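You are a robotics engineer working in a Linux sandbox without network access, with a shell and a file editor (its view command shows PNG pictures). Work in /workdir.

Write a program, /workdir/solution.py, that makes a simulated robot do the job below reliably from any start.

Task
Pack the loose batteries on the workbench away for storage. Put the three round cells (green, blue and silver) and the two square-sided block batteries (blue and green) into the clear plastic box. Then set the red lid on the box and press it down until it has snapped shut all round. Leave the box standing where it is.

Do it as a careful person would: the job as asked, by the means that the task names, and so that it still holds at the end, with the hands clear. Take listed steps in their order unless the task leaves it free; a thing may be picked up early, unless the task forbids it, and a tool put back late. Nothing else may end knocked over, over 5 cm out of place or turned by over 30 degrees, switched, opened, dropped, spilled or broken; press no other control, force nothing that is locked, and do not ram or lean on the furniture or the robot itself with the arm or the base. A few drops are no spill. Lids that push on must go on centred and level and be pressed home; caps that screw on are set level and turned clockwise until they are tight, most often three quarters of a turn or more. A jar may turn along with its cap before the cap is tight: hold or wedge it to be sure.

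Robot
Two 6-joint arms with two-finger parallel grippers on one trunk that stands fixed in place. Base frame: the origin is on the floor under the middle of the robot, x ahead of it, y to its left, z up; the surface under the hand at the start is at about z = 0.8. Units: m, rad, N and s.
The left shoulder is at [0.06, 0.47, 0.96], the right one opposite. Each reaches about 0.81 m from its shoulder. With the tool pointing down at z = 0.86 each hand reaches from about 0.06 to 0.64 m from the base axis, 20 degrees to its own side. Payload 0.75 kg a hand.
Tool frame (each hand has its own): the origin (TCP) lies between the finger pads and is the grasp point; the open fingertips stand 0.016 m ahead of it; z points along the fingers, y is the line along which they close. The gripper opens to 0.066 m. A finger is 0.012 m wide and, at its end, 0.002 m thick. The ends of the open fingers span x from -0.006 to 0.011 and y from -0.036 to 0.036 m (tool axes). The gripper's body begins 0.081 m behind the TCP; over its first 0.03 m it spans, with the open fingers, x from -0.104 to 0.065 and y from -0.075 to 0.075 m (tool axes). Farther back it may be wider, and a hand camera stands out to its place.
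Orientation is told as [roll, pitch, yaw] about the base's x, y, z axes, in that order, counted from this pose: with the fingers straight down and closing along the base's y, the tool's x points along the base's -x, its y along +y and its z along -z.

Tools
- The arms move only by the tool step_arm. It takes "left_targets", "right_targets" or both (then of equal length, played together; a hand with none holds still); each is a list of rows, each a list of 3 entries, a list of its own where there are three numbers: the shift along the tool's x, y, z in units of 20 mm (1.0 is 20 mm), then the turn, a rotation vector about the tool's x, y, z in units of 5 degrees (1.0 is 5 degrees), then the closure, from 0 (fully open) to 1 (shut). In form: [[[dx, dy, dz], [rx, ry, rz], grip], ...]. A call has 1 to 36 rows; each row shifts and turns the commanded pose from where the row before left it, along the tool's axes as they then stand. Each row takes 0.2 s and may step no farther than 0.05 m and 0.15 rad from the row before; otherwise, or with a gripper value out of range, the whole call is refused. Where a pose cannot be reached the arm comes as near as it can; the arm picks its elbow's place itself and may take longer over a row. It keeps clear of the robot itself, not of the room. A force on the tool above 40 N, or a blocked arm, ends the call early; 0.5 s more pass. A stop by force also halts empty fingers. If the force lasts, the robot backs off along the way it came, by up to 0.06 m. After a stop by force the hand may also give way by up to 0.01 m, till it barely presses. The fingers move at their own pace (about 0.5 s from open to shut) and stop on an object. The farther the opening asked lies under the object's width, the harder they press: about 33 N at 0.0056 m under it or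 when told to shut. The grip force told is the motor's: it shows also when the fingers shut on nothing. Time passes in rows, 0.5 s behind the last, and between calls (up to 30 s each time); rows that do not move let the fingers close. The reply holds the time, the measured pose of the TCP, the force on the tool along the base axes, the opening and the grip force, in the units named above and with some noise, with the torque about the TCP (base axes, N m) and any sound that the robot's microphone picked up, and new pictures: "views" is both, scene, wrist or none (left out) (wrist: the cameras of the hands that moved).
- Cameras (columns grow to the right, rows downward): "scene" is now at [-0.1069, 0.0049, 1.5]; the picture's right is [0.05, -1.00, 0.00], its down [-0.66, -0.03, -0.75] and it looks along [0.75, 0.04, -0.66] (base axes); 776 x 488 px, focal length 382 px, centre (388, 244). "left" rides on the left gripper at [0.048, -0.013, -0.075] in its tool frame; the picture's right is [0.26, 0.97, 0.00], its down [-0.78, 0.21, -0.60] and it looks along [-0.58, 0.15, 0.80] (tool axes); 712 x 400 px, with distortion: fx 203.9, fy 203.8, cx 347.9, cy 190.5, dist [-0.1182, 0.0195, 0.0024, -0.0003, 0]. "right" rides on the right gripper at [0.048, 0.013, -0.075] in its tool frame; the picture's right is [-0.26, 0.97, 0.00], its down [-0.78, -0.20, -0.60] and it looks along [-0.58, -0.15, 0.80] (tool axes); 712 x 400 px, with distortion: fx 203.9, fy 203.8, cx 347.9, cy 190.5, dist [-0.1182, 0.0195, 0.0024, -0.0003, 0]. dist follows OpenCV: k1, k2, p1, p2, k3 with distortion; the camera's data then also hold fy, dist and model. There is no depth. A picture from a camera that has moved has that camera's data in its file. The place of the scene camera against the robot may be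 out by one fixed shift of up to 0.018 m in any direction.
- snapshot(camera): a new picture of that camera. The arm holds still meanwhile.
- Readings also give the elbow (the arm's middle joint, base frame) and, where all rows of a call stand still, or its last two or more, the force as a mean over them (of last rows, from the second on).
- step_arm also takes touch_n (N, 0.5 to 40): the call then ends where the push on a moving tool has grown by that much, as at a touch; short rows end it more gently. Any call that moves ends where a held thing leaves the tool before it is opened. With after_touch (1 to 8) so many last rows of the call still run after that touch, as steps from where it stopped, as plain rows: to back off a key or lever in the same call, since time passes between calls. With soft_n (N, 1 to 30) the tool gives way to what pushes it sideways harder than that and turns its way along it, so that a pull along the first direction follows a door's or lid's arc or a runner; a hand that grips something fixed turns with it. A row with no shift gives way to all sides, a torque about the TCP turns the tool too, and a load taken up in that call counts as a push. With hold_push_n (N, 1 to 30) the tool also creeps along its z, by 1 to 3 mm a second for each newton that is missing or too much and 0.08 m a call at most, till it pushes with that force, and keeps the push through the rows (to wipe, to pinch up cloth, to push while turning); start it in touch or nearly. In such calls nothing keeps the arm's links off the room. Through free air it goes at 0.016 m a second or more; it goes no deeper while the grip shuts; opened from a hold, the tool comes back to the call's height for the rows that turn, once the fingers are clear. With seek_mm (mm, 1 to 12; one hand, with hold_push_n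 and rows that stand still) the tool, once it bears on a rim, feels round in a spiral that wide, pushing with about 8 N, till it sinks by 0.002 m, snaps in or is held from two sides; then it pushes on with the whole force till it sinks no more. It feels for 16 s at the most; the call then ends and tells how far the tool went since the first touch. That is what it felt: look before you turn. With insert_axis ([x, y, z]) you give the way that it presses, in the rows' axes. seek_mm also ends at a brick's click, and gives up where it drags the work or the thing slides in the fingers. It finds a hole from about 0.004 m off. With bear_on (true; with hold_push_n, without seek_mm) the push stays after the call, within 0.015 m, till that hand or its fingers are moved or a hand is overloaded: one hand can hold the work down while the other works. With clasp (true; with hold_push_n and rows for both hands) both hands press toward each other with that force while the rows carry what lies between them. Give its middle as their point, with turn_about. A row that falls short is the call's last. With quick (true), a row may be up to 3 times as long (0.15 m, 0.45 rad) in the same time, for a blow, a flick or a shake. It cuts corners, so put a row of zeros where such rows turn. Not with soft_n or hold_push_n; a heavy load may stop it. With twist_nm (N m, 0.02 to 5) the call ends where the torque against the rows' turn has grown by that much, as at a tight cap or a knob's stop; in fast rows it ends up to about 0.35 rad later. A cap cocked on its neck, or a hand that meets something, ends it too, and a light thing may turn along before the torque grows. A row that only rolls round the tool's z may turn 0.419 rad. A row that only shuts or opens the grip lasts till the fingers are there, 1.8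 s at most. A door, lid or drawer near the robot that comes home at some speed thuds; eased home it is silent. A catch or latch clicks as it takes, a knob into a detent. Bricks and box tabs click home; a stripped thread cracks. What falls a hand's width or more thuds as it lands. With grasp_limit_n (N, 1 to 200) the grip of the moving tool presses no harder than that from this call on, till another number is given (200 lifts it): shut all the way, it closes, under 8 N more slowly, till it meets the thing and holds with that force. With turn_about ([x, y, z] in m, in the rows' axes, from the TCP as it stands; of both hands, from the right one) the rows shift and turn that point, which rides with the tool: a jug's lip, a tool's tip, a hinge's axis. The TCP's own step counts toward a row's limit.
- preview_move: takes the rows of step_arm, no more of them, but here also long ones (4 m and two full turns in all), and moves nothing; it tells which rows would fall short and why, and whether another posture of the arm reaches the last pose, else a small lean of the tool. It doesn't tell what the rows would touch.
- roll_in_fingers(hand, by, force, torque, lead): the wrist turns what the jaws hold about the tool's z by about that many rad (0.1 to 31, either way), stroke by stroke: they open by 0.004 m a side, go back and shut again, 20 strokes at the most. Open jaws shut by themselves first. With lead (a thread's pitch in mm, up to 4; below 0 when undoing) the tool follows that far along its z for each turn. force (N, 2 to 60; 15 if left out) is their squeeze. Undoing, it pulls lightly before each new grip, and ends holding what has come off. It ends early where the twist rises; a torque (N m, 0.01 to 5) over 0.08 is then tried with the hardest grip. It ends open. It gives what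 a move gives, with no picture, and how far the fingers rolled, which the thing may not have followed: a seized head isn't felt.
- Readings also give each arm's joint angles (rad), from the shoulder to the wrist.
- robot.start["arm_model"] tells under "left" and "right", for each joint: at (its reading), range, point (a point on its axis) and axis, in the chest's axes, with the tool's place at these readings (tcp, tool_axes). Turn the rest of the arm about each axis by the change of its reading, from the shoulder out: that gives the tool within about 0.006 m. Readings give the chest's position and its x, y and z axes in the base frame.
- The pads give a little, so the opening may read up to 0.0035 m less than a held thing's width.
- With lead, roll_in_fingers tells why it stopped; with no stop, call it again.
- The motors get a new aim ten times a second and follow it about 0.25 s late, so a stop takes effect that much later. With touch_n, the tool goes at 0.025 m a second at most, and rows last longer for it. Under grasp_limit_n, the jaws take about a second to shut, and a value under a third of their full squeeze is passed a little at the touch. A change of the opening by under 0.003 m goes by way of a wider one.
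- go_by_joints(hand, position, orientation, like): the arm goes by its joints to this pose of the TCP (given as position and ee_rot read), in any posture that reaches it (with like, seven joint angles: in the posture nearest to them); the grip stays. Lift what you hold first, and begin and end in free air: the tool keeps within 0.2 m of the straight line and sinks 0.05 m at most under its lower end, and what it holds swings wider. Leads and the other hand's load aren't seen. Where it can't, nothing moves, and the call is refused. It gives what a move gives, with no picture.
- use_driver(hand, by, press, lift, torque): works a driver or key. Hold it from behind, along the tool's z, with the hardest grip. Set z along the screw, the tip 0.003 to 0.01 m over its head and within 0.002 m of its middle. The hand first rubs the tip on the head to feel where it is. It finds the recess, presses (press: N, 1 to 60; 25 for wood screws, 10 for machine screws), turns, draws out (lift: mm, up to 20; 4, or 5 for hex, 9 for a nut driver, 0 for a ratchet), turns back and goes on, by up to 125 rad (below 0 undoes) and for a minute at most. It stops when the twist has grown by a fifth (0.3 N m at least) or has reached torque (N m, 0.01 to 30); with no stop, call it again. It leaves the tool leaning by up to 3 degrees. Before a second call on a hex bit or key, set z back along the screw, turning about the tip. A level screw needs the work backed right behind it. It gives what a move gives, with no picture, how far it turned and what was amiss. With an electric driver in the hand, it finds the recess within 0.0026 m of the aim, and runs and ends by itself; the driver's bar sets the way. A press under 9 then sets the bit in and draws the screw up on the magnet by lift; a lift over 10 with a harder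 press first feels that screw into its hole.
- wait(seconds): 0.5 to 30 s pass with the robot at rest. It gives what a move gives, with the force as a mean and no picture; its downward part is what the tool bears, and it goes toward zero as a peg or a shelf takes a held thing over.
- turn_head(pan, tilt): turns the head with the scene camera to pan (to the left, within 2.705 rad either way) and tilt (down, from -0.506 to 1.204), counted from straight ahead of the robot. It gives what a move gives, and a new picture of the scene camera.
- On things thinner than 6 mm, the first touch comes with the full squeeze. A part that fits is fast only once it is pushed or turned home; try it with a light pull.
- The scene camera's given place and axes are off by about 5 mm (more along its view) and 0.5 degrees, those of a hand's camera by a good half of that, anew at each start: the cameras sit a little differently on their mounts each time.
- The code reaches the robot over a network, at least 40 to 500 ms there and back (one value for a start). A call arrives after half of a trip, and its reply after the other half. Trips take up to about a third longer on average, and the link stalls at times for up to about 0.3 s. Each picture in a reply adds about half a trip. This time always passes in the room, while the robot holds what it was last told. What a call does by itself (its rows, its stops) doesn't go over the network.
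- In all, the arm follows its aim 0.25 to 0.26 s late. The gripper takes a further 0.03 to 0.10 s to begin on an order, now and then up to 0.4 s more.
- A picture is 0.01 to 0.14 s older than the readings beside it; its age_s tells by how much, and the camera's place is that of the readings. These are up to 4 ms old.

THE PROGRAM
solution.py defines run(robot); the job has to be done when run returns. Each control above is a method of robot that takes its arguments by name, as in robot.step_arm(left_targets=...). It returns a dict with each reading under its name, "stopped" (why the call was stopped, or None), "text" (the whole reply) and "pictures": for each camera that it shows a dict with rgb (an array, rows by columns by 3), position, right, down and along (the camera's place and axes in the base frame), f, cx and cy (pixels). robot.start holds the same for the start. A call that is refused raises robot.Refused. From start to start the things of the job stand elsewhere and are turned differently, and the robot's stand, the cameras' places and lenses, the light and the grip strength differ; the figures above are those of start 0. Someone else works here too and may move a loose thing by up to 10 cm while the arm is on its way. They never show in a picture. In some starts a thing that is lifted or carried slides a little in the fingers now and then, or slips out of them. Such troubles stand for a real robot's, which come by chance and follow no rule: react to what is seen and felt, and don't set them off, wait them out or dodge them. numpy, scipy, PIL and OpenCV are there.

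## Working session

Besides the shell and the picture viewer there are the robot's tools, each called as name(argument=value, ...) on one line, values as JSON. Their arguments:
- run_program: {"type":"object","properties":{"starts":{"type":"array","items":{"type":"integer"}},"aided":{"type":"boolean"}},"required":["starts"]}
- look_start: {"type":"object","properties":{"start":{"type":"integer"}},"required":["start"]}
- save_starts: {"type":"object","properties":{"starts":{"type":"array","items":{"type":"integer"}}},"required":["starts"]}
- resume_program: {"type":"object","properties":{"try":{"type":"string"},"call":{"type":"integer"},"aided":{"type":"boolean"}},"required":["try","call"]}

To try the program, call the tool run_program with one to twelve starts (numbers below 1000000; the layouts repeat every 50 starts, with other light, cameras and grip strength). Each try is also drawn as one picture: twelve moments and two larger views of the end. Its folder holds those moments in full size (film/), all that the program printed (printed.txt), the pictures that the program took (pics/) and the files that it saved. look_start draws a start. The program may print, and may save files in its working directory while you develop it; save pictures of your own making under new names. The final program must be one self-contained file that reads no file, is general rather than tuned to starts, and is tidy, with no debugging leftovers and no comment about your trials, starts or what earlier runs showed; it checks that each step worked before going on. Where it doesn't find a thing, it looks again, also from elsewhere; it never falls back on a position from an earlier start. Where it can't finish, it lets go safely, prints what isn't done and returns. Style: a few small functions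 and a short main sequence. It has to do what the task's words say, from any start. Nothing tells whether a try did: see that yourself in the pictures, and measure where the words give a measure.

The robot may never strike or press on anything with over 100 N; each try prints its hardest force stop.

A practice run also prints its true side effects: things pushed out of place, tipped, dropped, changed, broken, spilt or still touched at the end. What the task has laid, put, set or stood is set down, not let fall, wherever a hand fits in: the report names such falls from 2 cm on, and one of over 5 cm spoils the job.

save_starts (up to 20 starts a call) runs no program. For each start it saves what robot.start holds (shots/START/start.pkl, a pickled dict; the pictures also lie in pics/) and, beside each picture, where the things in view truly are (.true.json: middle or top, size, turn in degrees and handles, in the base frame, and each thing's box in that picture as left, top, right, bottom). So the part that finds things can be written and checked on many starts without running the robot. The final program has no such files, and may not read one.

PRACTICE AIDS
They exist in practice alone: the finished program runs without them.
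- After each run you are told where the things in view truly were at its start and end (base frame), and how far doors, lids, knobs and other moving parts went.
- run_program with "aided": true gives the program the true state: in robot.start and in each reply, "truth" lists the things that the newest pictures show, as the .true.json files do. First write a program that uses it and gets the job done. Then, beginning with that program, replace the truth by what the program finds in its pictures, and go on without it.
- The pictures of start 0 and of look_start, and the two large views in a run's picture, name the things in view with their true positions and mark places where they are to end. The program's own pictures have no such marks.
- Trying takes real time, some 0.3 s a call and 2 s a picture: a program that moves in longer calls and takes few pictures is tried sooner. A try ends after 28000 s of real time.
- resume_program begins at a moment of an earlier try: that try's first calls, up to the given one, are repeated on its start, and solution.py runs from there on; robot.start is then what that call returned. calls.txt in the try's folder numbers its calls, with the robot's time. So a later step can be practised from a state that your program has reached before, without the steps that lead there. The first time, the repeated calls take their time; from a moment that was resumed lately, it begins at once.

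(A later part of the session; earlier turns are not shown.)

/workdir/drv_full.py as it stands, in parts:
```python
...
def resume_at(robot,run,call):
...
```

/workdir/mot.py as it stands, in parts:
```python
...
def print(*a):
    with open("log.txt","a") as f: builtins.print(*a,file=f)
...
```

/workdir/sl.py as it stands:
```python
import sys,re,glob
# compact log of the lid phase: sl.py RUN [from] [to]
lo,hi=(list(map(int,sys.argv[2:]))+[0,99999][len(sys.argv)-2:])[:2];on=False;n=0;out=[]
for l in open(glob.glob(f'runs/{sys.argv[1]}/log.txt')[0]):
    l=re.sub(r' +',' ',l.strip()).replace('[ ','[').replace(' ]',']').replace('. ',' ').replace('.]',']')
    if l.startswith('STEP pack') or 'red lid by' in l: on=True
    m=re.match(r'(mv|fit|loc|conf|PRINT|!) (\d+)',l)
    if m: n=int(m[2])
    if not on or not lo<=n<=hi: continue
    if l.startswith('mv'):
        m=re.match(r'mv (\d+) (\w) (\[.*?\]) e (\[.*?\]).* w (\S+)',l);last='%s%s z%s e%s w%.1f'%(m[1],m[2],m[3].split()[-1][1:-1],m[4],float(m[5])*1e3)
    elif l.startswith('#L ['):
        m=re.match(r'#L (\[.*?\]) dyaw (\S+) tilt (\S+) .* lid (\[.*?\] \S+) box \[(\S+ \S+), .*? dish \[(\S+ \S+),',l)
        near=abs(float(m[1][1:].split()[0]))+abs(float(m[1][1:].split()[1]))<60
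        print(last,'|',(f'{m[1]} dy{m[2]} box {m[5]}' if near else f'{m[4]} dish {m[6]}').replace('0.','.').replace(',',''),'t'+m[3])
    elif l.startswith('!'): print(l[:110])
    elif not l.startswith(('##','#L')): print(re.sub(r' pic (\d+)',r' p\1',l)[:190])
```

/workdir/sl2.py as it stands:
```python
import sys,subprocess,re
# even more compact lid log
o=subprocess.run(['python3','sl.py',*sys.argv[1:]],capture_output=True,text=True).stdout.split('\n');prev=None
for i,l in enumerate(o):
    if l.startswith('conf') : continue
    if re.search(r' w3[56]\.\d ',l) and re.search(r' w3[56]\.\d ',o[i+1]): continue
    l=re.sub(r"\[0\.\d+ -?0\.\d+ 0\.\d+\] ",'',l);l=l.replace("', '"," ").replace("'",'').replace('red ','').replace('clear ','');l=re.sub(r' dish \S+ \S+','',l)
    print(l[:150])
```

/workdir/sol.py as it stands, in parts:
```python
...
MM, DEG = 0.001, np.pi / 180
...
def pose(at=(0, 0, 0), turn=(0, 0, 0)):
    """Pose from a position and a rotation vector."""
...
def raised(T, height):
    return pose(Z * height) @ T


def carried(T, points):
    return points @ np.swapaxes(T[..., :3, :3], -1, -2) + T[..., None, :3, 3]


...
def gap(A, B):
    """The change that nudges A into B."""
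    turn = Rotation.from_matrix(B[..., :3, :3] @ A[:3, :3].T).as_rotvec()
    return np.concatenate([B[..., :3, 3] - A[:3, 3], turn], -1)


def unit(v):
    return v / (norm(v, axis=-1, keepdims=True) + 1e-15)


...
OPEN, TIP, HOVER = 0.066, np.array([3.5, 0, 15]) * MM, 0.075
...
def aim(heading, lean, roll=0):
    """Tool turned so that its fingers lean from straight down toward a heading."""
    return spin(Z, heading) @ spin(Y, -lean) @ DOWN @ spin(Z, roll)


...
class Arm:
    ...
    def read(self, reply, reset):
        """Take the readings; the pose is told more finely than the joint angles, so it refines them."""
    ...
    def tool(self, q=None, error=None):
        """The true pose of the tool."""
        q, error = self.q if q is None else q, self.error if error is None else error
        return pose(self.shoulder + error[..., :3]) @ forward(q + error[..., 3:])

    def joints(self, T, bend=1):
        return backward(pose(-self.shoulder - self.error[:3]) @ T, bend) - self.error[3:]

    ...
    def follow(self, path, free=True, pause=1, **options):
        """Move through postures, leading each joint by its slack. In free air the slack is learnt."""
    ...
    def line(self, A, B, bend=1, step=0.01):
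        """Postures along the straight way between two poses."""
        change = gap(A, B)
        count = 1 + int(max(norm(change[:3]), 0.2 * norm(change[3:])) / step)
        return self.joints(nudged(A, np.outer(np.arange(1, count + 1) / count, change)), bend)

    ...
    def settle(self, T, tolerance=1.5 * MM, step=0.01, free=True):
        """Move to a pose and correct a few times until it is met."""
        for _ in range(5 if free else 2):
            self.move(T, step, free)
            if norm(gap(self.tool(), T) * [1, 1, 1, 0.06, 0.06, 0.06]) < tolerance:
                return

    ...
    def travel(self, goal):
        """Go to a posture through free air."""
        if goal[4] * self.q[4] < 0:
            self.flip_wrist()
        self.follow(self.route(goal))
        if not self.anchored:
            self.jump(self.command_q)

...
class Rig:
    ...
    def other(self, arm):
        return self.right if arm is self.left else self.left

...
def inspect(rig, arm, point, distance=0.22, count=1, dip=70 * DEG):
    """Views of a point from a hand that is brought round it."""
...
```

```bash
cd /workdir && ls runs | tail -12; for r in runs/05[2-5]*; do echo == $r; cat $r/printed.txt | tail -15; done; python3 sl2.py 050_start162 360 385
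```

```text
050_start156
050_start159
050_start160
050_start161
050_start162
050_start204
050_start213
051_start159
052_start159
053_start162
054_start162
055_start162
== runs/052_start159
seen [[[0.318, -0.04, 0.861], 0, [0.852, 0.869]], [[0.318, -0.04, 0.83], 0, [0.8, 0.861]]]
0.6109347607783062 left 36.0
pulled [[[0.32, -0.04, 0.901], 16, [0.867, 0.935]], [[0.322, -0.032, 0.872], 16, [0.818, 0.926]]]
== runs/053_start162
  File "/workdir/drv_pull.py", line 16, in run
    arm.opening=0;arm.travel(arm.joints(raised(tool,.04)));arm.settle(raised(tool,.012),3*MM)
                  ~~~~~~~~~~^^^^^^^^^^^^^^^^^^^^^^^^^^^^^^
  File "/workdir/sol.py", line 326, in travel
    self.follow(self.route(goal))
    ~~~~~~~~~~~^^^^^^^^^^^^^^^^^^
  File "/workdir/drv_full.py", line 12, in follow
    old(self,*a,**k);lid=rec.rig.lid
    ~~~^^^^^^^^^^^^^
  File "/workdir/rec.py", line 36, in follow
    try: old(self,path,free,pause,**k)
         ~~~^^^^^^^^^^^^^^^^^^^^^^^^^^
  File "/workdir/sol.py", line 230, in follow
    raise Trouble(f"the {self.name} arm did not arrive")
sol.Trouble: the right arm did not arrive
== runs/054_start162
seen [[0.373, 0.024, 0.861], [0.374, 0.024, 0.83]] [0.852, 0.869] 1.0523 [2.3, -0.5, 0.4] 0
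0 [[0.373, 0.024, 0.861], [0.374, 0.024, 0.83]] [0.852, 0.869] 0.8852 [-6.8, -11.5, -4.3] 0
2 [[0.373, 0.024, 0.861], [0.374, 0.024, 0.83]] [0.852, 0.869] 0.8872 [-10.6, -17.7, -4.4] 0
4 [[0.373, 0.024, 0.861], [0.374, 0.024, 0.83]] [0.852, 0.869] 0.8826 [-2.9, -6.0, -3.5] 0
6 [[0.373, 0.024, 0.861], [0.374, 0.024, 0.83]] [0.852, 0.869] 0.8824 [10.5, 16.0, 3.9] 0
8 [[0.373, 0.024, 0.861], [0.374, 0.024, 0.83]] [0.852, 0.869] 0.8830 [0.8, 0.9, 0.8] 1
10 [[0.373, 0.024, 0.861], [0.374, 0.024, 0.83]] [0.852, 0.869] 0.8825 [2.7, 3.6, 4.3] 1
12 [[0.373, 0.024, 0.861], [0.374, 0.024, 0.83]] [0.852, 0.869] 0.8825 [-0.4, -2.7, 1.2] 1
14 [[0.373, 0.024, 0.861], [0.374, 0.024, 0.83]] [0.852, 0.869] 0.8825 [12.4, 21.4, 11.0] 1
16 [[0.374, 0.025, 0.861], [0.374, 0.024, 0.83]] [0.852, 0.869] 0.8828 [-8.2, -14.7, -0.9] 1
18 [[0.374, 0.025, 0.861], [0.374, 0.024, 0.83]] [0.852, 0.869] 0.8826 [-4.9, -7.9, 3.6] 1
22 [[0.374, 0.025, 0.861], [0.374, 0.025, 0.83]] [0.852, 0.869] 0.8829 [-1.6, -5.0, 6.8] 1
26 [[0.374, 0.025, 0.861], [0.374, 0.025, 0.83]] [0.852, 0.869] 0.8829 [11.5, 16.1, 15.6] 1
30 [[0.374, 0.025, 0.861], [0.374, 0.025, 0.83]] [0.852, 0.869] 0.8829 [4.3, 6.7, 15.0] 1
up [[0.374, 0.025, 0.861], [0.374, 0.025, 0.83]] [0.852, 0.869] 0.9310 [-12.3, -19.8, -6.3] 1
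== runs/055_start162
mode 0
((0, 0), 18) [[0.374, 0.025, 0.86], [0.374, 0.024, 0.83]] [0.852, 0.869] 0.8825 10.4 0
up [[0.374, 0.025, 0.861], [0.374, 0.024, 0.83]] [0.852, 0.869] 0.9306 -5.7 1
((40, 0), 18) [[0.375, 0.027, 0.861], [0.375, 0.026, 0.83]] [0.852, 0.869] 0.8831 -1.1 1
up [[0.375, 0.027, 0.861], [0.375, 0.026, 0.83]] [0.852, 0.869] 0.9228 -5.0 1
((-40, 0), 18) [[0.376, 0.027, 0.861], [0.376, 0.027, 0.83]] [0.852, 0.869] 0.8823 9.4 1
up [[0.376, 0.027, 0.861], [0.376, 0.027, 0.83]] [0.852, 0.869] 0.9247 -2.7 1
loc 365 p105 lid True 0.80 yaw 91.8 tilt 0.0 ERR [7 0.9 -0.1] -0.2 tt 0 [153/252 229/254 182/239 151/251 67/71] 8.1s
fit 365 p105 lid by [0 -0 -0] [0 -0 0] yaw 91.8 tilt 0.1 ERR [7.1 0.9 -0.2] -0.2 tt 0 s0.87
loc 365 p105 box False 0.10 yaw 92.1 tilt 0.0 ERR [9.2 -3.5 -0.2] 0.1 tt 0 [0/0 0/0 0/0 0/0 0/0] 7.6s
STEP cover True 365 t 845.9
! 368 step_arm None [heard: snap]
```

resume_program(try="050_start162", call=365, aided=true)

```text
start 162: the program ran to its end; ended at 881 s after 14 calls; force stops 0; side effects: none; picture: runs/056_start162/film.png
truly, at the start (base frame, m): green rechargeable cell middle [0.5, 0.15, 0.807], turned 0.0 degrees; clear spares box middle [0.39, 0.0, 0.83], turned -90.0 degrees; blue rechargeable cell middle [0.44, 0.15, 0.807], turned 0.0 degrees; silver rechargeable cell middle [0.38, 0.15, 0.807], turned 0.0 degrees; block battery middle [0.531, 0.031, 0.824], turned 138.0 degrees; block battery middle [0.473, 0.032, 0.824], turned 92.0 degrees; lid middle [0.41, -0.19, 0.85], turned -90.0 degrees; steel parts dish middle [0.41, -0.19, 0.821], turned -90.0 degrees; red spare board middle [0.6, 0.145, 0.804], turned -79.0 degrees; soldering iron cord middle [0.628, 0.005, 0.808]; brass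 wool tip cleaner middle [0.66, -0.165, 0.814], turned -90.0 degrees; circuit board with a cold joint middle [0.65, -0.28, 0.806], turned -84.0 degrees
truly, at the end (base frame, m): clear spares box middle [0.374, 0.024, 0.83], turned -88.0 degrees; silver rechargeable cell middle [0.367, 0.066, 0.811], turned 77.0 degrees; lid middle [0.374, 0.024, 0.861], turned -88.0 degrees; red spare board middle [0.6, 0.145, 0.804], turned -79.0 degrees; touch stylus middle [0.681, 0.281, 0.804], turned 104.0 degrees; steel parts dish middle [0.41, -0.19, 0.821], turned -90.0 degrees; marker pen middle [0.66, 0.38, 0.809], turned -20.0 degrees; black spare board middle [0.595, 0.455, 0.804], turned -116.0 degrees; soldering iron cord middle [0.628, 0.005, 0.808]; cross screwdriver middle [0.74, 0.205, 0.815], turned -6.0 degrees; large nut middle [0.588, -0.14, 0.803], turned -90.0 degrees; large washer middle [0.603, -0.175, 0.801], turned -10.0 degrees; soldering station switch middle [0.734, 0.088, 0.827], turned to -10.0 degrees (shut -10.0, open 10.0); heat dial middle [0.73, 0.05, 0.83], turned to -125.0 degrees (shut -125.0, open 125.0); wing nut middle [0.608, -0.215, 0.807], turned -50.0 degrees; brass wool tip cleaner middle [0.66, -0.165, 0.814], turned -90.0 degrees
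truly, parts that move: soldering station switch turns from -10 (shut) to 10 (open) degrees: -10 at the start, -10 to -10 on the way, -10 at the end; heat dial turns from -125 (shut) to 125 (open) degrees: -125 at the start, -125 to -125 on the way, -125 at the end
mode 1
((0, 0), 18) [[0.374, 0.024, 0.86], [0.374, 0.024, 0.83]] [0.852, 0.869] 0.8828 7.4 0
up [[0.374, 0.024, 0.861], [0.374, 0.024, 0.83]] [0.852, 0.869] 0.9276 -6.2 1
```

```bash
cd /workdir && tail -50 runs/050_start162/log.txt | cut -c1-220; sed -n 360,385p runs/050_start162/calls.txt | cut -c1-200; grep -n "def lidrel" -A14 rec.py
```

```text
    mv 343 l [0.3183 0.1235 0.8786] e [ 1.4 -0.1 -2.5] [ 0.2 -0.  -0. ] q [-1.08  0.43  2.51 -0.34 -1.19 -1.51] F [1.1, -1.8, -6.8] w 0.0216 t 778.0
    mv 344 l [0.3189 0.1241 0.9488] e [ 0.6  0.6 -4.8] [0.2 0.5 0.2] q [-1.08  0.12  2.52 -0.4  -0.91 -1.39] F [2.4, -0.4, -9.2] w 0.0216 t 780.9
    mv 345 r [ 0.3297 -0.5186  1.0527] e [-0.1  0.1  0.1] [-0.1 -0.  -0. ] q [-0.2 -0.5  2.1 -0.   1.2  0. ] F [1.2, -1.0, -1.4] w 0.0658 t 787.0
    mv 346 l [0.3403 0.5277 1.4254] e [ 0.1 -0.  -2.3] [-0.3 -0.   0. ] q [ 0.19 -0.5   2.11 -0.01 -1.21  0.01] F [-3.3, -2.7, -3.5] w 0.0216 t 793.5
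    mv 347 l [0.4472 0.4728 1.3334] e [ 0.1  0.6 -1.2] [-0.2 -0.1  0.2] q [-0.   -0.5   2.1  -0.01 -0.51  0.01] F [1.8, 2.0, -0.1] w 0.066 t 796.0
    mv 349 l [0.3033 0.0372 0.9305] e [ 0.  -0.8  0.5] [-0.2  0.  -0.1] q [-1.19  0.32  1.64  0.38  0.89 -2.55] F [-1.3, 2.7, -3.4] w 0.066 t 804.2
    mv 352 l [0.3598 0.0325 0.9496] e [ 0.1 -1.  -0.7] [-0.1  0.   0.1] q [-1.05  0.65  0.97  0.17  1.54 -0.13] F [8.8, -13.5, 2.9] w 0.066 t 813.0
    mv 355 l [0.3311 0.5252 1.0558] e [ 0.3 -0.3  0.2] [-0.   0.1  0.1] q [ 0.2 -0.5  2.1  0.   1.2 -0. ] F [8.2, 2.2, 5.0] w 0.066 t 821.2
    mv 356 r [ 0.3667 -0.0209  0.9465] e [-1.7  0.8 -0.6] [-0.3  0.   0.5] q [ 1.    0.57  1.13 -0.04  1.28 -0.03] F [6.2, 9.1, 1.5] w 0.0658 t 827.4
    mv 359 r [0.3018 0.0059 0.934 ] e [-1.  -0.5  1.7] [ 0.5  0.2 -0.2] q [ 1.23  0.44  1.45 -0.39  0.96  2.47] F [1.3, 7.8, 0.3] w 0.0658 t 834.6
    mv 363 r [ 0.3313 -0.5179  1.0528] e [1.5 0.7 0.3] [0.3 0.1 0.1] q [-0.2  -0.49  2.09  0.    1.2  -0.  ] F [6.5, -1.6, 3.3] w 0.0658 t 844.5
  loc 365 pic 105 red lid True 0.80 [0.38   0.0249 0.8609] yaw 91.8 tilt 0.0 ERR [ 7.   0.9 -0.1] -0.2 tt 0 ['153/252', '229/254', '182/239', '151/251', '67/71'] 8.1s
  conf 365 red lid 0.87 ['214/252', '233/254', '207/238', '204/251', '70/71']
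  fit 365 pic 105 red lid by [ 0. -0. -0.] [ 0. -0.  0.] [0.3801 0.0249 0.8608] yaw 91.8 tilt 0.1 ERR [ 7.1  0.9 -0.2] -0.2 tt 0 s0.87
  loc 365 pic 105 clear box False 0.10 [0.3832 0.0205 0.8298] yaw 92.1 tilt 0.0 ERR [ 9.2 -3.5 -0.2] 0.1 tt 0 ['0/0', '0/0', '0/0', '0/0', '0/0'] 7.6s
STEP cover True 365 t 845.9
## box [0.374, 0.024, 0.83] -88.0 0 ('green ', [20, -9, 11], 1, 90) ('blue r', [39, -8, 11], -5, 90) ('silver', [-42, -7, 11], -15, 90) ('block0', [-2, -18, 28], 71, 0) ('block1', [26, 11, 98], 88, 1) ('lid', [0, -1, 61]
#L cover [-0. -1. 31.] dyaw 0.0 tilt 0 [0.852, 0.869] lid [0.373, 0.024, 0.861] -88.0 box [0.374, 0.024, 0.83] -88.0 0 dish [0.41, -0.19, 0.821]
    mv 366 l [0.3808 0.0256 0.9219] e [ 0.2  1.4 -0.2] [0.1 0.1 0.1] q [-0.96  0.59  1.17 -0.    1.21 -0.03] F [-4.3, 7.2, -4.7] w 0.0 t 862.1
    mv 367 l [0.3807 0.0228 0.8925] e [ 0.1 -1.4 -1.6] [-0.   0.  -0.1] q [-0.96  0.62  1.21 -0.    1.13 -0.03] F [8.9, -13.6, 1.8] w 0.0 t 863.9
  ! 368 step_arm None ['heard: snap']
    mv 368 l [0.3802 0.0239 0.8818] e [ 1.7 -3.2 17.6] [-1.4 -1.  -0.1] q [-0.96  0.61  1.28  0.    1.05 -0.03] F [5.0, -8.1, 14.0] w 0.0 t 866.0
    mv 369 l [0.3806 0.0241 0.9244] e [0.5 0.2 2.6] [-0.1 -0.1  0. ] q [-0.96  0.57  1.21  0.    1.16 -0.03] F [2.2, -2.1, 0.2] w 0.0 t 868.5
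    mv 370 l [0.3801 0.0619 0.9217] e [-0.9 -0.2 -0.2] [-0.  -0.1 -0.1] q [-0.92  0.61  1.13  0.    1.4  -0.03] F [1.8, -0.9, -1.7] w 0.0 t 871.9
    mv 371 l [0.3814 0.0619 0.8933] e [ 0.4 -0.2 -0.6] [-0.  -0.1 -0.1] q [-0.91  0.63  1.18  0.    1.33 -0.02] F [9.9, -13.5, 1.1] w 0.0 t 873.8
    mv 372 l [0.3805 0.0635 0.8805] e [ 1.7 -1.4 16.7] [-0.9 -0.9 -0.1] q [-0.91  0.62  1.24  0.    1.25 -0.03] F [2.2, -2.1, 13.3] w 0.0 t 875.8
    mv 373 l [0.3807 0.0638 0.9252] e [0.2 0.3 4.7] [-0.2 -0.3 -0. ] q [-0.91  0.58  1.17  0.01  1.37 -0.03] F [-8.5, 11.4, -4.1] w 0.0 t 878.3
    mv 374 l [0.3309 0.5243 1.0558] e [ 0.1 -1.2  0.2] [-0.1 -0.  -0.1] q [ 0.2 -0.5  2.1 -0.   1.2 -0. ] F [2.1, -0.4, -1.6] w 0.0 t 884.2
    mv 375 r [ 0.3803 -0.0164  0.9201] e [-1.6 -1.9 -2. ] [-0.3  0.2 -0.1] q [ 0.98  0.63  1.12 -0.05  1.24  0.01] F [0.0, -0.1, -2.2] w 0.0 t 890.8
    mv 376 r [ 0.381  -0.0149  0.8906] e [-0.9 -0.5 -3.4] [-0.3  0.2 -0. ] q [ 0.98  0.66  1.16 -0.05  1.17  0.01] F [-0.2, 0.6, -3.3] w 0.0 t 892.7
    mv 377 r [ 0.3813 -0.0144  0.8962] e [-0.6 -0.   2.1] [ 0.2  0.  -0.1] q [ 0.98  0.65  1.16 -0.05  1.17  0.01] F [-1.7, -3.6, -3.7] w 0.0 t 894.1
    mv 378 r [ 0.3812 -0.015   0.8815] e [ 1.3  2.3 17.5] [ 1.3 -0.9  0. ] q [ 0.98  0.65  1.22 -0.05  1.08  0.01] F [2.0, 2.6, 11.9] w 0.0 t 896.4
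    mv 379 r [ 0.38   -0.0159  0.9223] e [-1.1 -0.9  0.7] [ 0.2 -0.2  0.1] q [ 0.98  0.6   1.16 -0.05  1.19  0.01] F [3.4, 4.5, 0.7] w 0.0 t 898.9
    mv 381 r [ 0.3296 -0.5189  1.0536] e [-0.2 -0.2  1. ] [ 0.  -0.3  0.1] q [-0.2  -0.5   2.1   0.    1.2  -0.01] F [2.0, -1.4, 1.5] w 0.0 t 906.9
    mv 382 l [0.3224 0.0649 0.9367] e [0.2 0.8 1.7] [-0.1 -0.2  0.1] q [-1.02  0.21  1.78  0.04  0.71 -2.21] F [1.6, -4.8, 1.7] w 0.066 t 913.2
    mv 385 l [0.3596 0.0331 0.9504] e [ 0.7 -0.7  0.2] [ 0.1 -0.1  0. ] q [-1.05  0.65  0.97  0.18  1.54 -0.12] F [5.1, -10.6, 1.9] w 0.066 t 921.6
    mv 388 l [0.3296 0.5251 1.0554] e [-1.2 -0.4 -0.2] [0.1 0.  0.1] q [ 0.2 -0.5  2.1  0.   1.2 -0. ] F [0.7, 1.7, 0.0] w 0.066 t 929.9
    mv 389 r [ 0.3654 -0.0217  0.9459] e [-2.3 -0.3 -1.2] [-0.  -0.   0.2] q [ 1.    0.56  1.15 -0.04  1.27 -0.02] F [-1.9, -4.7, -3.9] w 0.066 t 936.0
    mv 392 r [0.3017 0.006  0.9335] e [-0.3 -0.6  1.1] [ 0.1 -0.1  0.1] q [ 1.23  0.44  1.45 -0.4   0.96  2.47] F [0.1, -0.1, -2.2] w 0.066 t 943.2
    mv 396 r [ 0.3317 -0.519   1.0537] e [ 1.8 -0.4  1.1] [0.3 0.  0.2] q [-0.2  -0.49  2.09  0.01  1.2  -0.01] F [5.6, -0.8, 2.5] w 0.066 t 953.1
  loc 398 pic 110 red lid True 0.77 [0.3817 0.0251 0.8608] yaw 91.8 tilt 0.1 ERR [5.7 1.1 1.8] -0.2 tt 0 ['179/237', '193/252', '100/236', '145/248', '63/71'] 10.2s
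  conf 398 red lid 0.85 ['215/237', '230/253', '186/236', '197/248', '68/71']
  fit 398 pic 110 red lid by [ 1.  0. -1.] [-0. -0.  0.] [0.3824 0.0255 0.8597] yaw 91.9 tilt 0.1 ERR [6.4 1.5 0.7] -0.1 tt 0 s0.85
  loc 398 pic 110 clear box False 0.11 [0.3832 0.0205 0.8298] yaw 92.1 tilt 0.0 ERR [ 7.2 -3.5 -0.2] 0.1 tt 0 ['0/0', '0/0', '0/0', '0/0', '0/0'] 13.3s
STEP press True 398 t 954.5
## box [0.376, 0.024, 0.83] -88.0 0 ('green ', [20, -11, 11], 1, 90) ('blue r', [39, -10, 11], -5, 90) ('silver', [-42, -9, 11], -15, 90) ('block0', [-2, -20, 28], 71, 0) ('block1', [26, 9, 98], 88, 1) ('lid', [0, 0, 59]
#L press [ 0.  0. 29.] dyaw 0.0 tilt 0 [0.851, 0.868] lid [0.376, 0.024, 0.859] -88.0 box [0.376, 0.024, 0.83] -88.0 0 dish [0.41, -0.19, 0.821]
STEP rest True 398 t 954.5
## box [0.376, 0.024, 0.83] -88.0 0 ('green ', [20, -11, 11], 1, 90) ('blue r', [39, -10, 11], -5, 90) ('silver', [-42, -9, 11], -15, 90) ('block0', [-2, -20, 28], 71, 0) ('block1', [26, 9, 98], 88, 1) ('lid', [0, 0, 59]
#L rest [ 0.  0. 29.] dyaw 0.0 tilt 0 [0.851, 0.868] lid [0.376, 0.024, 0.859] -88.0 box [0.376, 0.024, 0.83] -88.0 0 dish [0.41, -0.19, 0.821]
360 835.9 s wait
361 836.3 s snapshot
362 843.2 s step_arm
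363 844.5 s step_arm
364 845.9 s wait
365 846.4 s snapshot
366 862.1 s step_arm
367 863.9 s step_arm
368 866.0 s step_arm
369 868.5 s step_arm
370 871.9 s step_arm
371 873.8 s step_arm
372 875.8 s step_arm
373 878.3 s step_arm
374 884.2 s step_arm
375 890.8 s step_arm
376 892.7 s step_arm
377 894.1 s step_arm
378 896.4 s step_arm
379 898.9 s step_arm
380 905.6 s step_arm
381 906.9 s step_arm
382 913.2 s step_arm
383 914.6 s wait
384 915.0 s snapshot
385 921.6 s step_arm
71:def lidrel(rec,tag=''):
72-    if 'lid' not in rec.T or 'clear spares box' not in rec.T: return
73-    b,t=rec.T['clear spares box'],rec.T['lid'];a=np.radians(b['yaw']);R=np.array([[np.cos(a),np.sin(a),0],[-np.sin(a),np.cos(a),0],[0,0,1]])
74-    log('#L',tag,(R@np.subtract(t['centre'],b['centre'])*1e3).round(1),'dyaw',(t['yaw']-b['yaw']+90)%180-90,'tilt',t['tilt'],t['foot_top_z'],'lid',t['centre'],t['yaw'],'box',b['centre'],b['yaw'],b['tilt'],'dish',rec.T.get('steel parts dish',{}).get('centre'))
75-def upto(run,n):
76-    out=[]
77-    with open(f'/workdir/runs/{run}/log.pkl','rb') as f:
78-        while True:
79-            try: l=pickle.load(f)
80-            except EOFError: break
81-            if l['n']>n: break
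82-            out=out[-12:]+[l]
83-    return out
```

resume_program(try="050_start162", call=365, aided=true)

```text
start 162: the program ran to its end; ended at 952 s after 52 calls; force stops 0; side effects: none; picture: runs/057_start162/film.png
truly, at the start (base frame, m): green rechargeable cell middle [0.5, 0.15, 0.807], turned 0.0 degrees; clear spares box middle [0.39, 0.0, 0.83], turned -90.0 degrees; blue rechargeable cell middle [0.44, 0.15, 0.807], turned 0.0 degrees; silver rechargeable cell middle [0.38, 0.15, 0.807], turned 0.0 degrees; block battery middle [0.531, 0.031, 0.824], turned 138.0 degrees; block battery middle [0.473, 0.032, 0.824], turned 92.0 degrees; lid middle [0.41, -0.19, 0.85], turned -90.0 degrees; steel parts dish middle [0.41, -0.19, 0.821], turned -90.0 degrees; red spare board middle [0.6, 0.145, 0.804], turned -79.0 degrees; soldering iron cord middle [0.628, 0.005, 0.808]; brass wool tip cleaner middle [0.66, -0.165, 0.814], turned -90.0 degrees; circuit board with a cold joint middle [0.65, -0.28, 0.806], turned -84.0 degrees
truly, at the end (base frame, m): clear spares box middle [0.386, 0.046, 0.83], turned -88.0 degrees; silver rechargeable cell middle [0.379, 0.087, 0.811], turned 77.0 degrees; lid middle [0.386, 0.046, 0.861], turned -88.0 degrees; red spare board middle [0.6, 0.145, 0.804], turned -79.0 degrees; steel parts dish middle [0.41, -0.19, 0.821], turned -90.0 degrees; touch stylus middle [0.681, 0.281, 0.804], turned 104.0 degrees; soldering iron cord middle [0.628, 0.005, 0.808]; marker pen middle [0.66, 0.38, 0.809], turned -20.0 degrees; black spare board middle [0.595, 0.455, 0.804], turned -116.0 degrees; large nut middle [0.588, -0.14, 0.803], turned -90.0 degrees; cross screwdriver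 middle [0.74, 0.205, 0.815], turned -6.0 degrees; large washer middle [0.603, -0.175, 0.801], turned -10.0 degrees; wing nut middle [0.608, -0.215, 0.807], turned -50.0 degrees; soldering station switch middle [0.734, 0.088, 0.827], turned to -10.0 degrees (shut -10.0, open 10.0); brass wool tip cleaner middle [0.66, -0.165, 0.814], turned -90.0 degrees; heat dial middle [0.73, 0.05, 0.83], turned to -125.0 degrees (shut -125.0, open 125.0)
truly, parts that move: soldering station switch turns from -10 (shut) to 10 (open) degrees: -10 at the start, -10 to -10 on the way, -10 at the end; heat dial turns from -125 (shut) to 125 (open) degrees: -125 at the start, -125 to -125 on the way, -125 at the end
mode 2
((0, 0), 7) [[0.373, 0.024, 0.86], [0.374, 0.024, 0.83]] [0.852, 0.869] 0.8826 4.2 0
up [[0.374, 0.024, 0.861], [0.374, 0.024, 0.83]] [0.852, 0.869] 0.9244 -7.4 1
((0, 0), 28) [[0.375, 0.026, 0.861], [0.375, 0.025, 0.83]] [0.852, 0.869] 0.8827 7.4 1
up [[0.375, 0.026, 0.861], [0.375, 0.025, 0.83]] [0.852, 0.869] 0.9284 -6.8 1
((62, 0), 28) [[0.379, 0.035, 0.861], [0.379, 0.034, 0.83]] [0.852, 0.869] 0.8827 16.5 1
up [[0.378, 0.033, 0.861], [0.378, 0.033, 0.83]] [0.852, 0.869] 0.9175 -4.2 1
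((-62, 0), 28) [[0.38, 0.036, 0.861], [0.38, 0.036, 0.83]] [0.852, 0.869] 0.8857 24.8 1
up [[0.38, 0.037, 0.861], [0.381, 0.037, 0.83]] [0.852, 0.869] 0.9230 -3.3 1
((0, 30), 28) [[0.382, 0.04, 0.861], [0.382, 0.04, 0.83]] [0.852, 0.869] 0.8859 18.8 1
up [[0.382, 0.04, 0.861], [0.382, 0.04, 0.83]] [0.852, 0.869] 0.9271 -5.3 1
((0, -30), 28) [[0.386, 0.046, 0.86], [0.386, 0.045, 0.83]] [0.852, 0.869] 0.8831 19.6 1
up [[0.386, 0.046, 0.861], [0.386, 0.046, 0.83]] [0.852, 0.869] 0.9225 4.0 1
```

```bash
cd /workdir && for r in runs/04[0-9]* runs/050*; do f=$r/log.txt; [ -f $f ] || continue; s=$(grep -n "heard: snap" $f | head -1 | cut -d: -f1); c=$(grep -n "STEP cover True" $f | head -1 | cut -d: -f1); if [ -n "$s" ] && [ -n "$c" ] && [ $s -lt $c ]; then echo $r $(grep -E "^#L (cover|press)" $f | cut -c1-26); fi; done; cat mode.txt
```

```text
runs/045_start11 #L cover [ 1. 1. 31.] dya #L press [-0. 1. 31.] dya
runs/045_start12 #L cover [ 0. 0. 31.] dya #L press [-0. -1. 31.] dya
runs/045_start13 #L cover [ 0.4 0.9 31. ] #L press [ 0.4 0.9 31. ]
runs/045_start17 #L cover [ 0. 0. 31.] dya #L press [-0.6 0.8 31. ]
runs/045_start18 #L cover [ 0. 1. 31.] dya #L press [ 0. 0. 31.] dya
runs/045_start19 #L cover [ 0. 0. 31.] dya #L press [ 0.5 0.8 31. ]
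runs/045_start5 #L cover [ 0. 0. 29.] dya #L press [ 0. 0. 29.] dya
runs/046_start66 #L cover [ 0. 0. 31.] dya #L press [ 0. 0. 31.] dya
runs/047_start67 #L cover [ 0. 0. 31.] dya #L press [ 0. 0. 31.] dya
runs/047_start69 #L cover [ 0. 0. 31.] dya #L press [-0.8 0.6 31. ]
runs/048_start100 #L cover [ 0. 0. 31.] dya #L press [ 0. 0. 31.] dya
runs/048_start101 #L cover [ 0. 0. 29.] dya #L press [ 0. 0. 29.] dya
runs/048_start103 #L cover [ 0. 0. 29.] dya #L press [ 0. 0. 29.] dya
runs/048_start107 #L cover [ 0. 0. 31.] dya #L press [-0.5 -0.9 31. ]
runs/049_start164 #L cover [ 0. 0. 31.] dya #L press [-1. -0.1 31. ]
runs/050_start159 #L cover [ 0. 0. 31.] dya #L press [ 0. 0. 31.] dya
runs/050_start160 #L cover [-0.1 -1. 31. ] #L press [ 0. 0. 31.] dya
3
```

```bash
cd /workdir && cat src/1_*.py src/2_*.py
```

```text
"""Pack five loose batteries into the clear box and snap its red lid on.

Things are found by fitting their known outlines to the edges in pictures. The same fit first
calibrates the arms, whose readings are several degrees off. Poses are 4x4 matrices in the base
frame; most helpers also take stacks of them.
"""
import copy
import itertools

import cv2
import numpy as np
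from numpy.linalg import inv, norm
from scipy.ndimage import gaussian_filter1d
from scipy.spatial.transform import Rotation

MM, DEG = 0.001, np.pi / 180
X, Y, Z = np.eye(3)
TABLE = 0.8
WORK_AREA = np.array([0.4, 0, TABLE])


class Trouble(Exception):
    """A step did not work."""


class Missing(Trouble):
    """A thing was searched for in vain."""


# ---------------------------------------------------------------- geometry

def pose(at=(0, 0, 0), turn=(0, 0, 0)):
    """Pose from a position and a rotation vector."""
    at, turn = np.broadcast_arrays(np.asarray(at, float), np.asarray(turn, float))
    T = np.zeros(at.shape[:-1] + (4, 4))
    T[..., :3, :3] = Rotation.from_rotvec(turn.reshape(-1, 3).copy()).as_matrix().reshape(at.shape + (3,))
    T[..., :3, 3] = at
    T[..., 3, 3] = 1
    return T


def spin(axis, angle):
    return pose(turn=np.multiply.outer(angle, axis))


def raised(T, height):
    return pose(Z * height) @ T


def carried(T, points):
    return points @ np.swapaxes(T[..., :3, :3], -1, -2) + T[..., None, :3, 3]


def nudged(T, change):
    """T shifted by change[:3] and turned about its own origin by change[3:], in base axes."""
    return pose(T[:3, 3] + change[..., :3], change[..., 3:]) @ pose(-T[:3, 3]) @ T


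def gap(A, B):
    """The change that nudges A into B."""
    turn = Rotation.from_matrix(B[..., :3, :3] @ A[:3, :3].T).as_rotvec()
    return np.concatenate([B[..., :3, 3] - A[:3, 3], turn], -1)


def unit(v):
    return v / (norm(v, axis=-1, keepdims=True) + 1e-15)


def grid(*axes):
    return np.array(list(itertools.product(*axes)), float)


def ring(a, b, r, z, n=7):
    """Corners of a rounded rectangle with half sizes a, b, anticlockwise."""
    quarter = np.repeat(np.arange(4), n)
    angle = (quarter + np.tile(np.linspace(0, 1, n), 4)) * np.pi / 2
    side = np.array([[1, 1], [-1, 1], [-1, -1], [1, -1]])[quarter]
    return np.c_[side * [a - r, b - r] + r * np.c_[np.cos(angle), np.sin(angle)], np.full(4 * n, z)]


def along(corners, step, gauge=None):
    """Points and directions along a polyline, evenly spaced on it or on its image `gauge`."""
    lengths = norm(np.diff(corners if gauge is None else gauge, axis=0), axis=1)
    ends = np.cumsum(lengths)
    count = max(1, round(ends[-1] / step))
    marks = (np.arange(count) + 0.5) * ends[-1] / count
    k = np.searchsorted(ends, marks)
    sides = np.diff(corners, axis=0)[k]
    return corners[k + 1] - sides * ((ends[k] - marks) / lengths[k])[:, None], unit(sides)


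def closed(corners):
    return np.vstack([corners, corners[:1]])


# ---------------------------------------------------------------- the robot's build

ELBOW, FOREARM, WRIST_TO_TCP = np.array([0.05955, 0, 0.3]), 0.3, 0.1997
LIMITS = np.array([[-3.04, -1.8, 0.05, -3.04, -1.82, -3.04], [3.04, 1.21, 3.09, 3.04, 2.19, 3.04]])
OPEN, TIP, HOVER = 0.066, np.array([3.5, 0, 15]) * MM, 0.075
DOWN = spin(Y, np.pi)


def forward(q):
    """Pose of the tool from the shoulder."""
    waist, shoulder, elbow, forearm, wrist, roll = np.moveaxis(q, -1, 0)
    return (spin(Z, waist) @ spin(Y, shoulder) @ pose(ELBOW) @ spin(Y, elbow) @ pose(Z * FOREARM)
            @ spin(Z, forearm) @ spin(Y, wrist) @ spin(Z, roll) @ pose(Z * WRIST_TO_TCP))


def backward(T, bend):
    """Joint angles for a pose from the shoulder, with the wrist bent to the side `bend` (1 or -1).

    A pose that is too far off is fallen short of, so that the elbow stays bent.
    """
    wrist = T[..., :3, 3] - WRIST_TO_TCP * T[..., :3, 2]
    upper, span = norm(ELBOW), np.clip(norm(wrist, axis=-1), 0.01, norm(ELBOW) + FOREARM - 0.009)
    waist = np.arctan2(wrist[..., 1], wrist[..., 0])
    slope = np.arctan2(norm(wrist[..., :2], axis=-1), wrist[..., 2])
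    excess = (upper ** 2 - FOREARM ** 2) / span
    shoulder = slope - np.arccos((span + excess) / (2 * upper)) - np.arctan2(ELBOW[0], ELBOW[2])
    pitch = slope + np.arccos((span - excess) / (2 * FOREARM))
    M = spin(Y, -pitch) @ spin(Z, -waist) @ T
    return np.stack([waist, shoulder, pitch - shoulder,
                     np.arctan2(bend * M[..., 1, 2], bend * M[..., 0, 2]),
                     bend * np.arccos(np.clip(M[..., 2, 2], -1, 1)),
                     np.arctan2(bend * M[..., 2, 1], -bend * M[..., 2, 0])], -1)


def aim(heading, lean, roll=0):
    """Tool turned so that its fingers lean from straight down toward a heading."""
    return spin(Z, heading) @ spin(Y, -lean) @ DOWN @ spin(Z, roll)


def finger_points(width, side):
    """Points on one finger, in the tool frame."""
    u, v, z = grid((0, 0.5, 1), (0, 1), np.linspace(-73, 15, 17)).T
    back, front = np.interp(z, (-50, 15), (-26, -1.5)), np.interp(z, (-46, -40, 15), (27, 20, 8.5))
    inner, outer = np.interp(z, (-50, 15), (4, 0)), np.interp(z, (-42, 15), (25, 1.5))
    return np.c_[back + u * (front - back), side * (width / 2 / MM + inner + v * (outer - inner)), z] * MM


HAND_BODY = MM * np.vstack([grid((-20, 0, 20), np.linspace(-75, 75, 11), (-73, -88, -102)),
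                            grid(np.linspace(-113, -35, 6), (-21, 0, 21), (-97, -118, -138)),
                            grid((40, 60), (-24, -8, 8, 24), (-72, -90)),
                            grid((-30, 0, 30), (-30, 0, 30), np.linspace(-120, -240, 7))])


def hand_points(width):
    return np.vstack([finger_points(width, -1), finger_points(width, 1), HAND_BODY])


def reachable(q):
    """Whether postures lie within the joints' ranges and away from a stretched elbow or straight wrist."""
    return (np.minimum(q - LIMITS[0], LIMITS[1] - q).min(-1) > 0.04) & (q[..., 2] > 0.8) & (abs(q[..., 4]) > 0.2)


class Arm:
    """One arm. `error` holds its calibration: a shift of its base and six joint offsets."""

    spread = np.r_[np.array([6, 4, 3]) * MM, np.array([1.2, 0.5, 0.5, 3, 3, 3]) * DEG]

    def __init__(self, rig, name):
        self.rig, self.name, self.side = rig, name, 1 if name == "left" else -1
        self.shoulder = np.array([0.06, 0.47 * self.side, 0.96])
        self.senses = np.array([-self.side, 1, 1, -self.side, 1, -self.side])
        self.mount = (pose([0.04811, -0.01278, -0.07411], [-0.5439, -0.4180, 1.2636]) if name == "left" else
                      pose([0.04823, 0.01272, -0.07476], [-0.4486, -0.5818, 1.7588]))
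        self.error = self.expected = np.zeros(9)
        self.learnt = np.zeros((2, 6))
        self.opening = OPEN
        self.held = self.hold = self.source = None

    def read(self, reply, reset):
        """Take the readings; the pose is told more finely than the joint angles, so it refines them."""
        turn = Rotation.from_euler("xyz", reply[self.name + "_ee_rot"]).as_rotvec()
        told = pose(reply[self.name + "_position"] - self.shoulder, turn) @ DOWN
        q = np.delete(reply[self.name + "_joint angles"], 2) * self.senses
        weight = np.array([1, 1, 1, 0.2, 0.2, 0.2])
        J = gap(forward(q), forward(q + 1e-5 * np.eye(6))) * weight / 1e-5
        self.q = q + np.linalg.solve(J @ J.T + 1e-3 * np.eye(6), J @ (weight * gap(forward(q), told)))
        self.width = reply[self.name + "_width"]
        if reset:
            self.command, self.command_q, self.anchored = told, self.q, False
        if self.held:
            self.held.pose = self.tool() @ self.hold

    def tool(self, q=None, error=None):
        """The true pose of the tool."""
        q, error = self.q if q is None else q, self.error if error is None else error
        return pose(self.shoulder + error[..., :3]) @ forward(q + error[..., 3:])

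    def joints(self, T, bend=1):
        return backward(pose(-self.shoulder - self.error[:3]) @ T, bend) - self.error[3:]

    def slack(self, q):
        """Lowest and highest lead of the joints over their command that friction and weight allow."""
        reach = 0.3 * (np.sin(q[1] + 0.2) + np.sin(q[1] + q[2]))
        return 1e-3 * np.array([[-2, 16 * reach - 4, -2, -4, -3.5, -2.5], [2, 100 * reach, 15, 4, 4, 2.5]]) + self.learnt

    def rows_to(self, q):
        """Rows for step_arm that take the command to a posture."""
        for count in itertools.count(1):
            poses = [self.command, *forward(np.linspace(self.command_q, q, count + 1)[1:])]
            steps = np.array([gap(np.eye(4), inv(A) @ B) for A, B in zip(poses, poses[1:])])
            if norm(steps[:, :3], axis=1).max() < 0.04 and norm(steps[:, 3:], axis=1).max() < 0.14:
                self.command, self.command_q = poses[-1], q
                grip = float(1 - self.opening / OPEN)
                return [[(s[:3] / 0.02).tolist(), (s[3:] / (5 * DEG)).tolist(), grip] for s in steps]

    def play(self, commands, **options):
        rows = []
        for count, q in enumerate(commands, 1):
            rows += self.rows_to(q)
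            if len(rows) > 28 or count == len(commands):
                self.rig.take(self.rig.robot.step_arm(**{self.name + "_targets": rows}, **options))
                rows = []

    def follow(self, path, free=True, pause=1, **options):
        """Move through postures, leading each joint by its slack. In free air the slack is learnt."""
        commands = []
        for before, q in zip([self.q, *path], path):
            way = np.clip((q - before) * len(path) / [0.002, 0.0015, 0.003, 0.005, 0.005, 0.008], -1, 1)
            low, high = self.slack(q)
            rest = q - (low + high) / 2
            commands.append(rest + way * abs(way) * (high - low) / 2)
        self.play(np.clip(commands + commands[-1:] * pause + [rest], *LIMITS), **options)
        if free:
            if abs(self.q - q).max() > 0.15:
                raise Trouble(f"the {self.name} arm did not arrive")
            lesson = np.array([way > 0.95, way < -0.95]) * 0.4 * np.clip(self.q - q, -0.01, 0.01)
            self.learnt = np.clip(self.learnt + lesson, -0.018, 0.018)

    def grip(self, opening, force=200, pause=3):
        self.opening = min(opening, OPEN)
        self.follow([self.q], free=False, pause=pause, grasp_limit_n=force)

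    def seize(self, thing, width):
        """Shut the fingers on a thing, gently at first."""
        self.grip(0, force=8, pause=7)
        self.grip(0)
        if not width - 0.006 < self.width < width + 0.004:
            raise Trouble(f"the fingers missed the {thing.name}")
        self.held, self.hold, self.source = thing, inv(self.tool()) @ thing.pose, self.tool()

    def let_go(self, play):
        """Open the fingers a little and take them away upward; level ones are drawn out first."""
        self.held = None
        self.grip(self.width + play, pause=5)
        if self.tool()[2, 2] > -0.5:
            self.move(self.tool() @ pose(-0.028 * Z), step=0.004, free=False)
        self.move(raised(self.tool(), HOVER), free=False)

    def put_down(self, T, play):
        self.settle(raised(T, 0.065), 2.5 * MM)
        self.move(raised(T, 0.015))
        self.settle(T, 2 * MM, free=False)
        self.let_go(play)

    def put_back(self):
        self.move(raised(self.tool(), 0.03), free=False)
        self.travel(self.joints(raised(self.source, HOVER), np.sign(self.q[4])))
        self.held.astray = True
        self.put_down(self.source, 0.018)

    def line(self, A, B, bend=1, step=0.01):
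        """Postures along the straight way between two poses."""
        change = gap(A, B)
        count = 1 + int(max(norm(change[:3]), 0.2 * norm(change[3:])) / step)
        return self.joints(nudged(A, np.outer(np.arange(1, count + 1) / count, change)), bend)

    def move(self, T, step=0.01, free=True):
        path = self.line(self.tool(), T, np.sign(self.q[4]), step)
        if abs(np.diff([self.q, *path], axis=0)).max() > 1:
            raise Trouble(f"the {self.name} arm cannot go straight there")
        self.follow(path, free)

    def settle(self, T, tolerance=1.5 * MM, step=0.01, free=True):
        """Move to a pose and correct a few times until it is met."""
        for _ in range(5 if free else 2):
            self.move(T, step, free)
            if norm(gap(self.tool(), T) * [1, 1, 1, 0.06, 0.06, 0.06]) < tolerance:
                return

    def distance(self, points):
        """Rough distance of points from the hand."""
        x, y, z = np.moveaxis(carried(inv(self.tool()), points), -1, 0)
        return outside(outside(abs(x + 0.025) - 0.01, abs(y)) - np.clip(0.05 - z, 0, 0.08), z - 0.02)

    def clearance(self, tools, width=None, without=()):
        points = hand_points(width or max(self.width, self.opening))
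        if self.held:
            points = np.vstack([points, carried(self.hold, self.held.corners)])
        return self.rig.clearance(carried(tools, points), self, [self.held, *without])

    def blinds(self, eye):
        """Convex bodies of this arm that may block a camera's sight."""
        fingers = [finger_points(self.width, side) for side in (1, -1)]
        bodies = [f[(f[:, 2] > low) & (f[:, 2] < high)] for f in fingers for low, high in ((-0.041, 0.02), (-0.063, -0.039))]
        if eye is not self:
            elbow = pose(self.shoulder) @ spin(Z, self.q[0]) @ spin(Y, self.q[1]) @ pose(ELBOW) @ spin(Y, self.q[2])
            bodies += [*fingers, HAND_BODY, carried(inv(self.tool()) @ elbow, grid((-0.04, 0.04), (-0.04, 0.04), (-0.04, 0.34)))]
        return [carried(self.tool(), body) for body in bodies]

    def route(self, goal):
        """A free path to a posture: up, across and down. From a tight spot it need only get no tighter.

        The rise slows toward its top, so that the trailing arm has got there before it goes across.
        """
        count = 2 + int(max(abs(goal - self.q) * [5, 5, 4, 2, 2, 1]) / 0.25)
        direct = self.q + np.outer(np.r_[0, 0, 0, 0, np.linspace(0, 1, count), 1, 1, 1], goal - self.q)
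        tools, arch = self.tool(direct), np.r_[0.35, 0.7, 0.94, 0.97, np.ones(count), 0.8, 0.4, 0]
        for room, lift in grid((0.04, 0.02, self.clearance(tools[0]) - 0.005), np.arange(0, 0.25, 0.015)):
            rise = arch * np.maximum(tools[:, 2, 3].min() + lift - tools[:, 2, 3], 0)
            path = np.c_[self.joints(pose(np.outer(rise, Z)) @ tools)[:, :3], direct[:, 3:]]
            pitch = (path - direct)[:, 1:3].sum(1)
            path[:, 4] = np.clip(path[:, 4] - pitch * np.cos(path[:, 3]), *((0.2, 2.15) if goal[4] > 0 else (-1.79, -0.2)))
            if self.clearance(self.tool(path[4:-3])).min() > room:
                return path[5 * (rise[0] == 0):len(path) - 3 * (rise[-2] == 0)]
        raise Trouble(f"the {self.name} arm has no free way")

    def travel(self, goal):
        """Go to a posture through free air."""
        if goal[4] * self.q[4] < 0:
            self.flip_wrist()
        self.follow(self.route(goal))
        if not self.anchored:
            self.jump(self.command_q)

    def jump(self, q):
        """Go to a posture by the joints. This anchors the commanded pose, which no reading tells."""
        T = forward(q)
        turn = Rotation.from_matrix((T @ DOWN)[:3, :3]).as_euler("xyz")
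        reply = self.rig.robot.go_by_joints(hand=self.name, position=(T[:3, 3] + self.shoulder).tolist(),
                                            orientation=turn.tolist(), like=np.insert(q * self.senses, 2, 0).tolist())
        self.command, self.command_q, self.anchored = T, q, True
        self.rig.take(reply)

    def flip_wrist(self):
        """Bend the wrist to its other side, high above the rest place; rows cannot do that."""
        q = np.array([0, -0.5, 2.1, 0, 0.5 * np.sign(self.q[4]), 0])
        self.travel(q)
        self.jump(q * [1, 1, 1, 1, -1, 1])

    def park(self):
        """Go to the rest place beside the work, out of the head camera's sight of it."""
        goal = np.array([0.2 * self.side, -0.5, 2.1, 0, 1.2 * np.sign(self.q[4]), 0])
        if abs(self.q - goal).max() > 0.1:
            self.travel(goal)
```

```bash
cd /workdir && cat > drv_pull.py <<'E'
from drv_full import *
from sol import *
def run(robot):
    mode=int(open('/workdir/mode.txt').read());open('/workdir/mode.txt','w').write(str(mode+1)) if os.access('/workdir/mode.txt',os.W_OK) else 0
    rec,rig=resume_at(robot,'050_start162',365)
    for a in rig.arms: a.read(robot.start,True)
    arm=rig.left
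    def show(tag):
        F=rec.last[arm.name+'_contact_force'][2];t=rec.last['time']
        rec.T.pop('lid',0)
        for c in (rig.other(arm).name,'scene',arm.name):
            rec.snapshot(camera=c)
            if 'lid' in rec.T: break
        print(tag,[t.get('centre') for t in (rec.T.get('lid',{}),rec.T['clear spares box'])],'%.4f'%arm.tool()[2,3],F,t,rig.snaps)
    inspect(rig,rig.right,rig.lid.pose[:3,3]+[0,-.12,-.03],.25,dip=30*DEG);print('mode',mode)
    def tap(xy,d,n):
        spot=carried(rig.lid.pose,np.array([[*xy,6]])*MM)[0];o=unit((spot-arm.shoulder)*[1,1,0]);tool=pose(spot)@aim(np.arctan2(o[1],o[0]),5*DEG)@pose(-TIP)
        arm.opening=0
        if norm(gap(arm.tool(),tool)[:3])>.06: arm.travel(arm.joints(raised(tool,.04)))
        arm.settle(raised(tool,.012),3*MM)
        low=pose(-d*MM*(Z+.2*o))@tool
        down=list(arm.line(arm.tool(),low,1,.008));up=list(arm.line(low,raised(tool,.02),1,.012))
        arm.follow(down+down[-1:]*n+up,False);show((xy,d,n))
    if mode==3:
        for n in (1,3,5,8,12,16,20):
            if not rig.snaps: tap((0,0),8,n)
        tap((0,0),18,4)
    if mode==4:
        for d in (8,10,12,14,16,18,20,22):
            if not rig.snaps: tap((0,0),d,2)
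        tap((0,0),18,4)
E
echo 3 > mode.txt; python3 -c "import ast;ast.parse(open('/workdir/drv_pull.py').read())"
```

```text
(no output)
```

resume_program(try="050_start162", call=365, aided=true)

```text
start 162: the program ran to its end; ended at 880 s after 15 calls; force stops 0; side effects: none; picture: runs/058_start162/film.png
truly, at the start (base frame, m): green rechargeable cell middle [0.5, 0.15, 0.807], turned 0.0 degrees; clear spares box middle [0.39, 0.0, 0.83], turned -90.0 degrees; blue rechargeable cell middle [0.44, 0.15, 0.807], turned 0.0 degrees; silver rechargeable cell middle [0.38, 0.15, 0.807], turned 0.0 degrees; block battery middle [0.531, 0.031, 0.824], turned 138.0 degrees; block battery middle [0.473, 0.032, 0.824], turned 92.0 degrees; lid middle [0.41, -0.19, 0.85], turned -90.0 degrees; steel parts dish middle [0.41, -0.19, 0.821], turned -90.0 degrees; red spare board middle [0.6, 0.145, 0.804], turned -79.0 degrees; soldering iron cord middle [0.628, 0.005, 0.808]; brass wool tip cleaner middle [0.66, -0.165, 0.814], turned -90.0 degrees; circuit board with a cold joint middle [0.65, -0.28, 0.806], turned -84.0 degrees
truly, at the end (base frame, m): clear spares box middle [0.374, 0.023, 0.83], turned -88.0 degrees; lid middle [0.374, 0.023, 0.861], turned -88.0 degrees; steel parts dish middle [0.41, -0.19, 0.821], turned -90.0 degrees; soldering iron cord middle [0.628, 0.005, 0.808]; red spare board middle [0.6, 0.145, 0.804], turned -79.0 degrees; large nut middle [0.588, -0.14, 0.803], turned -90.0 degrees; large washer middle [0.603, -0.175, 0.801], turned -10.0 degrees; wing nut middle [0.608, -0.215, 0.807], turned -50.0 degrees; brass wool tip cleaner middle [0.66, -0.165, 0.814], turned -90.0 degrees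; heat dial middle [0.73, 0.05, 0.83], turned to -125.0 degrees (shut -125.0, open 125.0); soldering iron middle [0.75, -0.085, 0.838], turned 90.0 degrees; cross screwdriver middle [0.74, 0.205, 0.815], turned -6.0 degrees; touch stylus middle [0.681, 0.281, 0.804], turned 104.0 degrees; iron stand middle [0.761, -0.085, 0.827], turned -90.0 degrees; circuit board with a cold joint middle [0.65, -0.28, 0.806], turned -84.0 degrees; solder reel middle [0.745, -0.165, 0.813], turned -77.0 degrees
truly, parts that move: heat dial turns from -125 (shut) to 125 (open) degrees: -125 at the start, -125 to -125 on the way, -125 at the end
mode 3
((0, 0), 8, 1) [[0.374, 0.023, 0.861], [0.374, 0.024, 0.83]] 0.9078 -1.9 873.7 1
((0, 0), 18, 4) [[0.374, 0.023, 0.861], [0.374, 0.023, 0.83]] 0.9078 0.2 879.5 1
```

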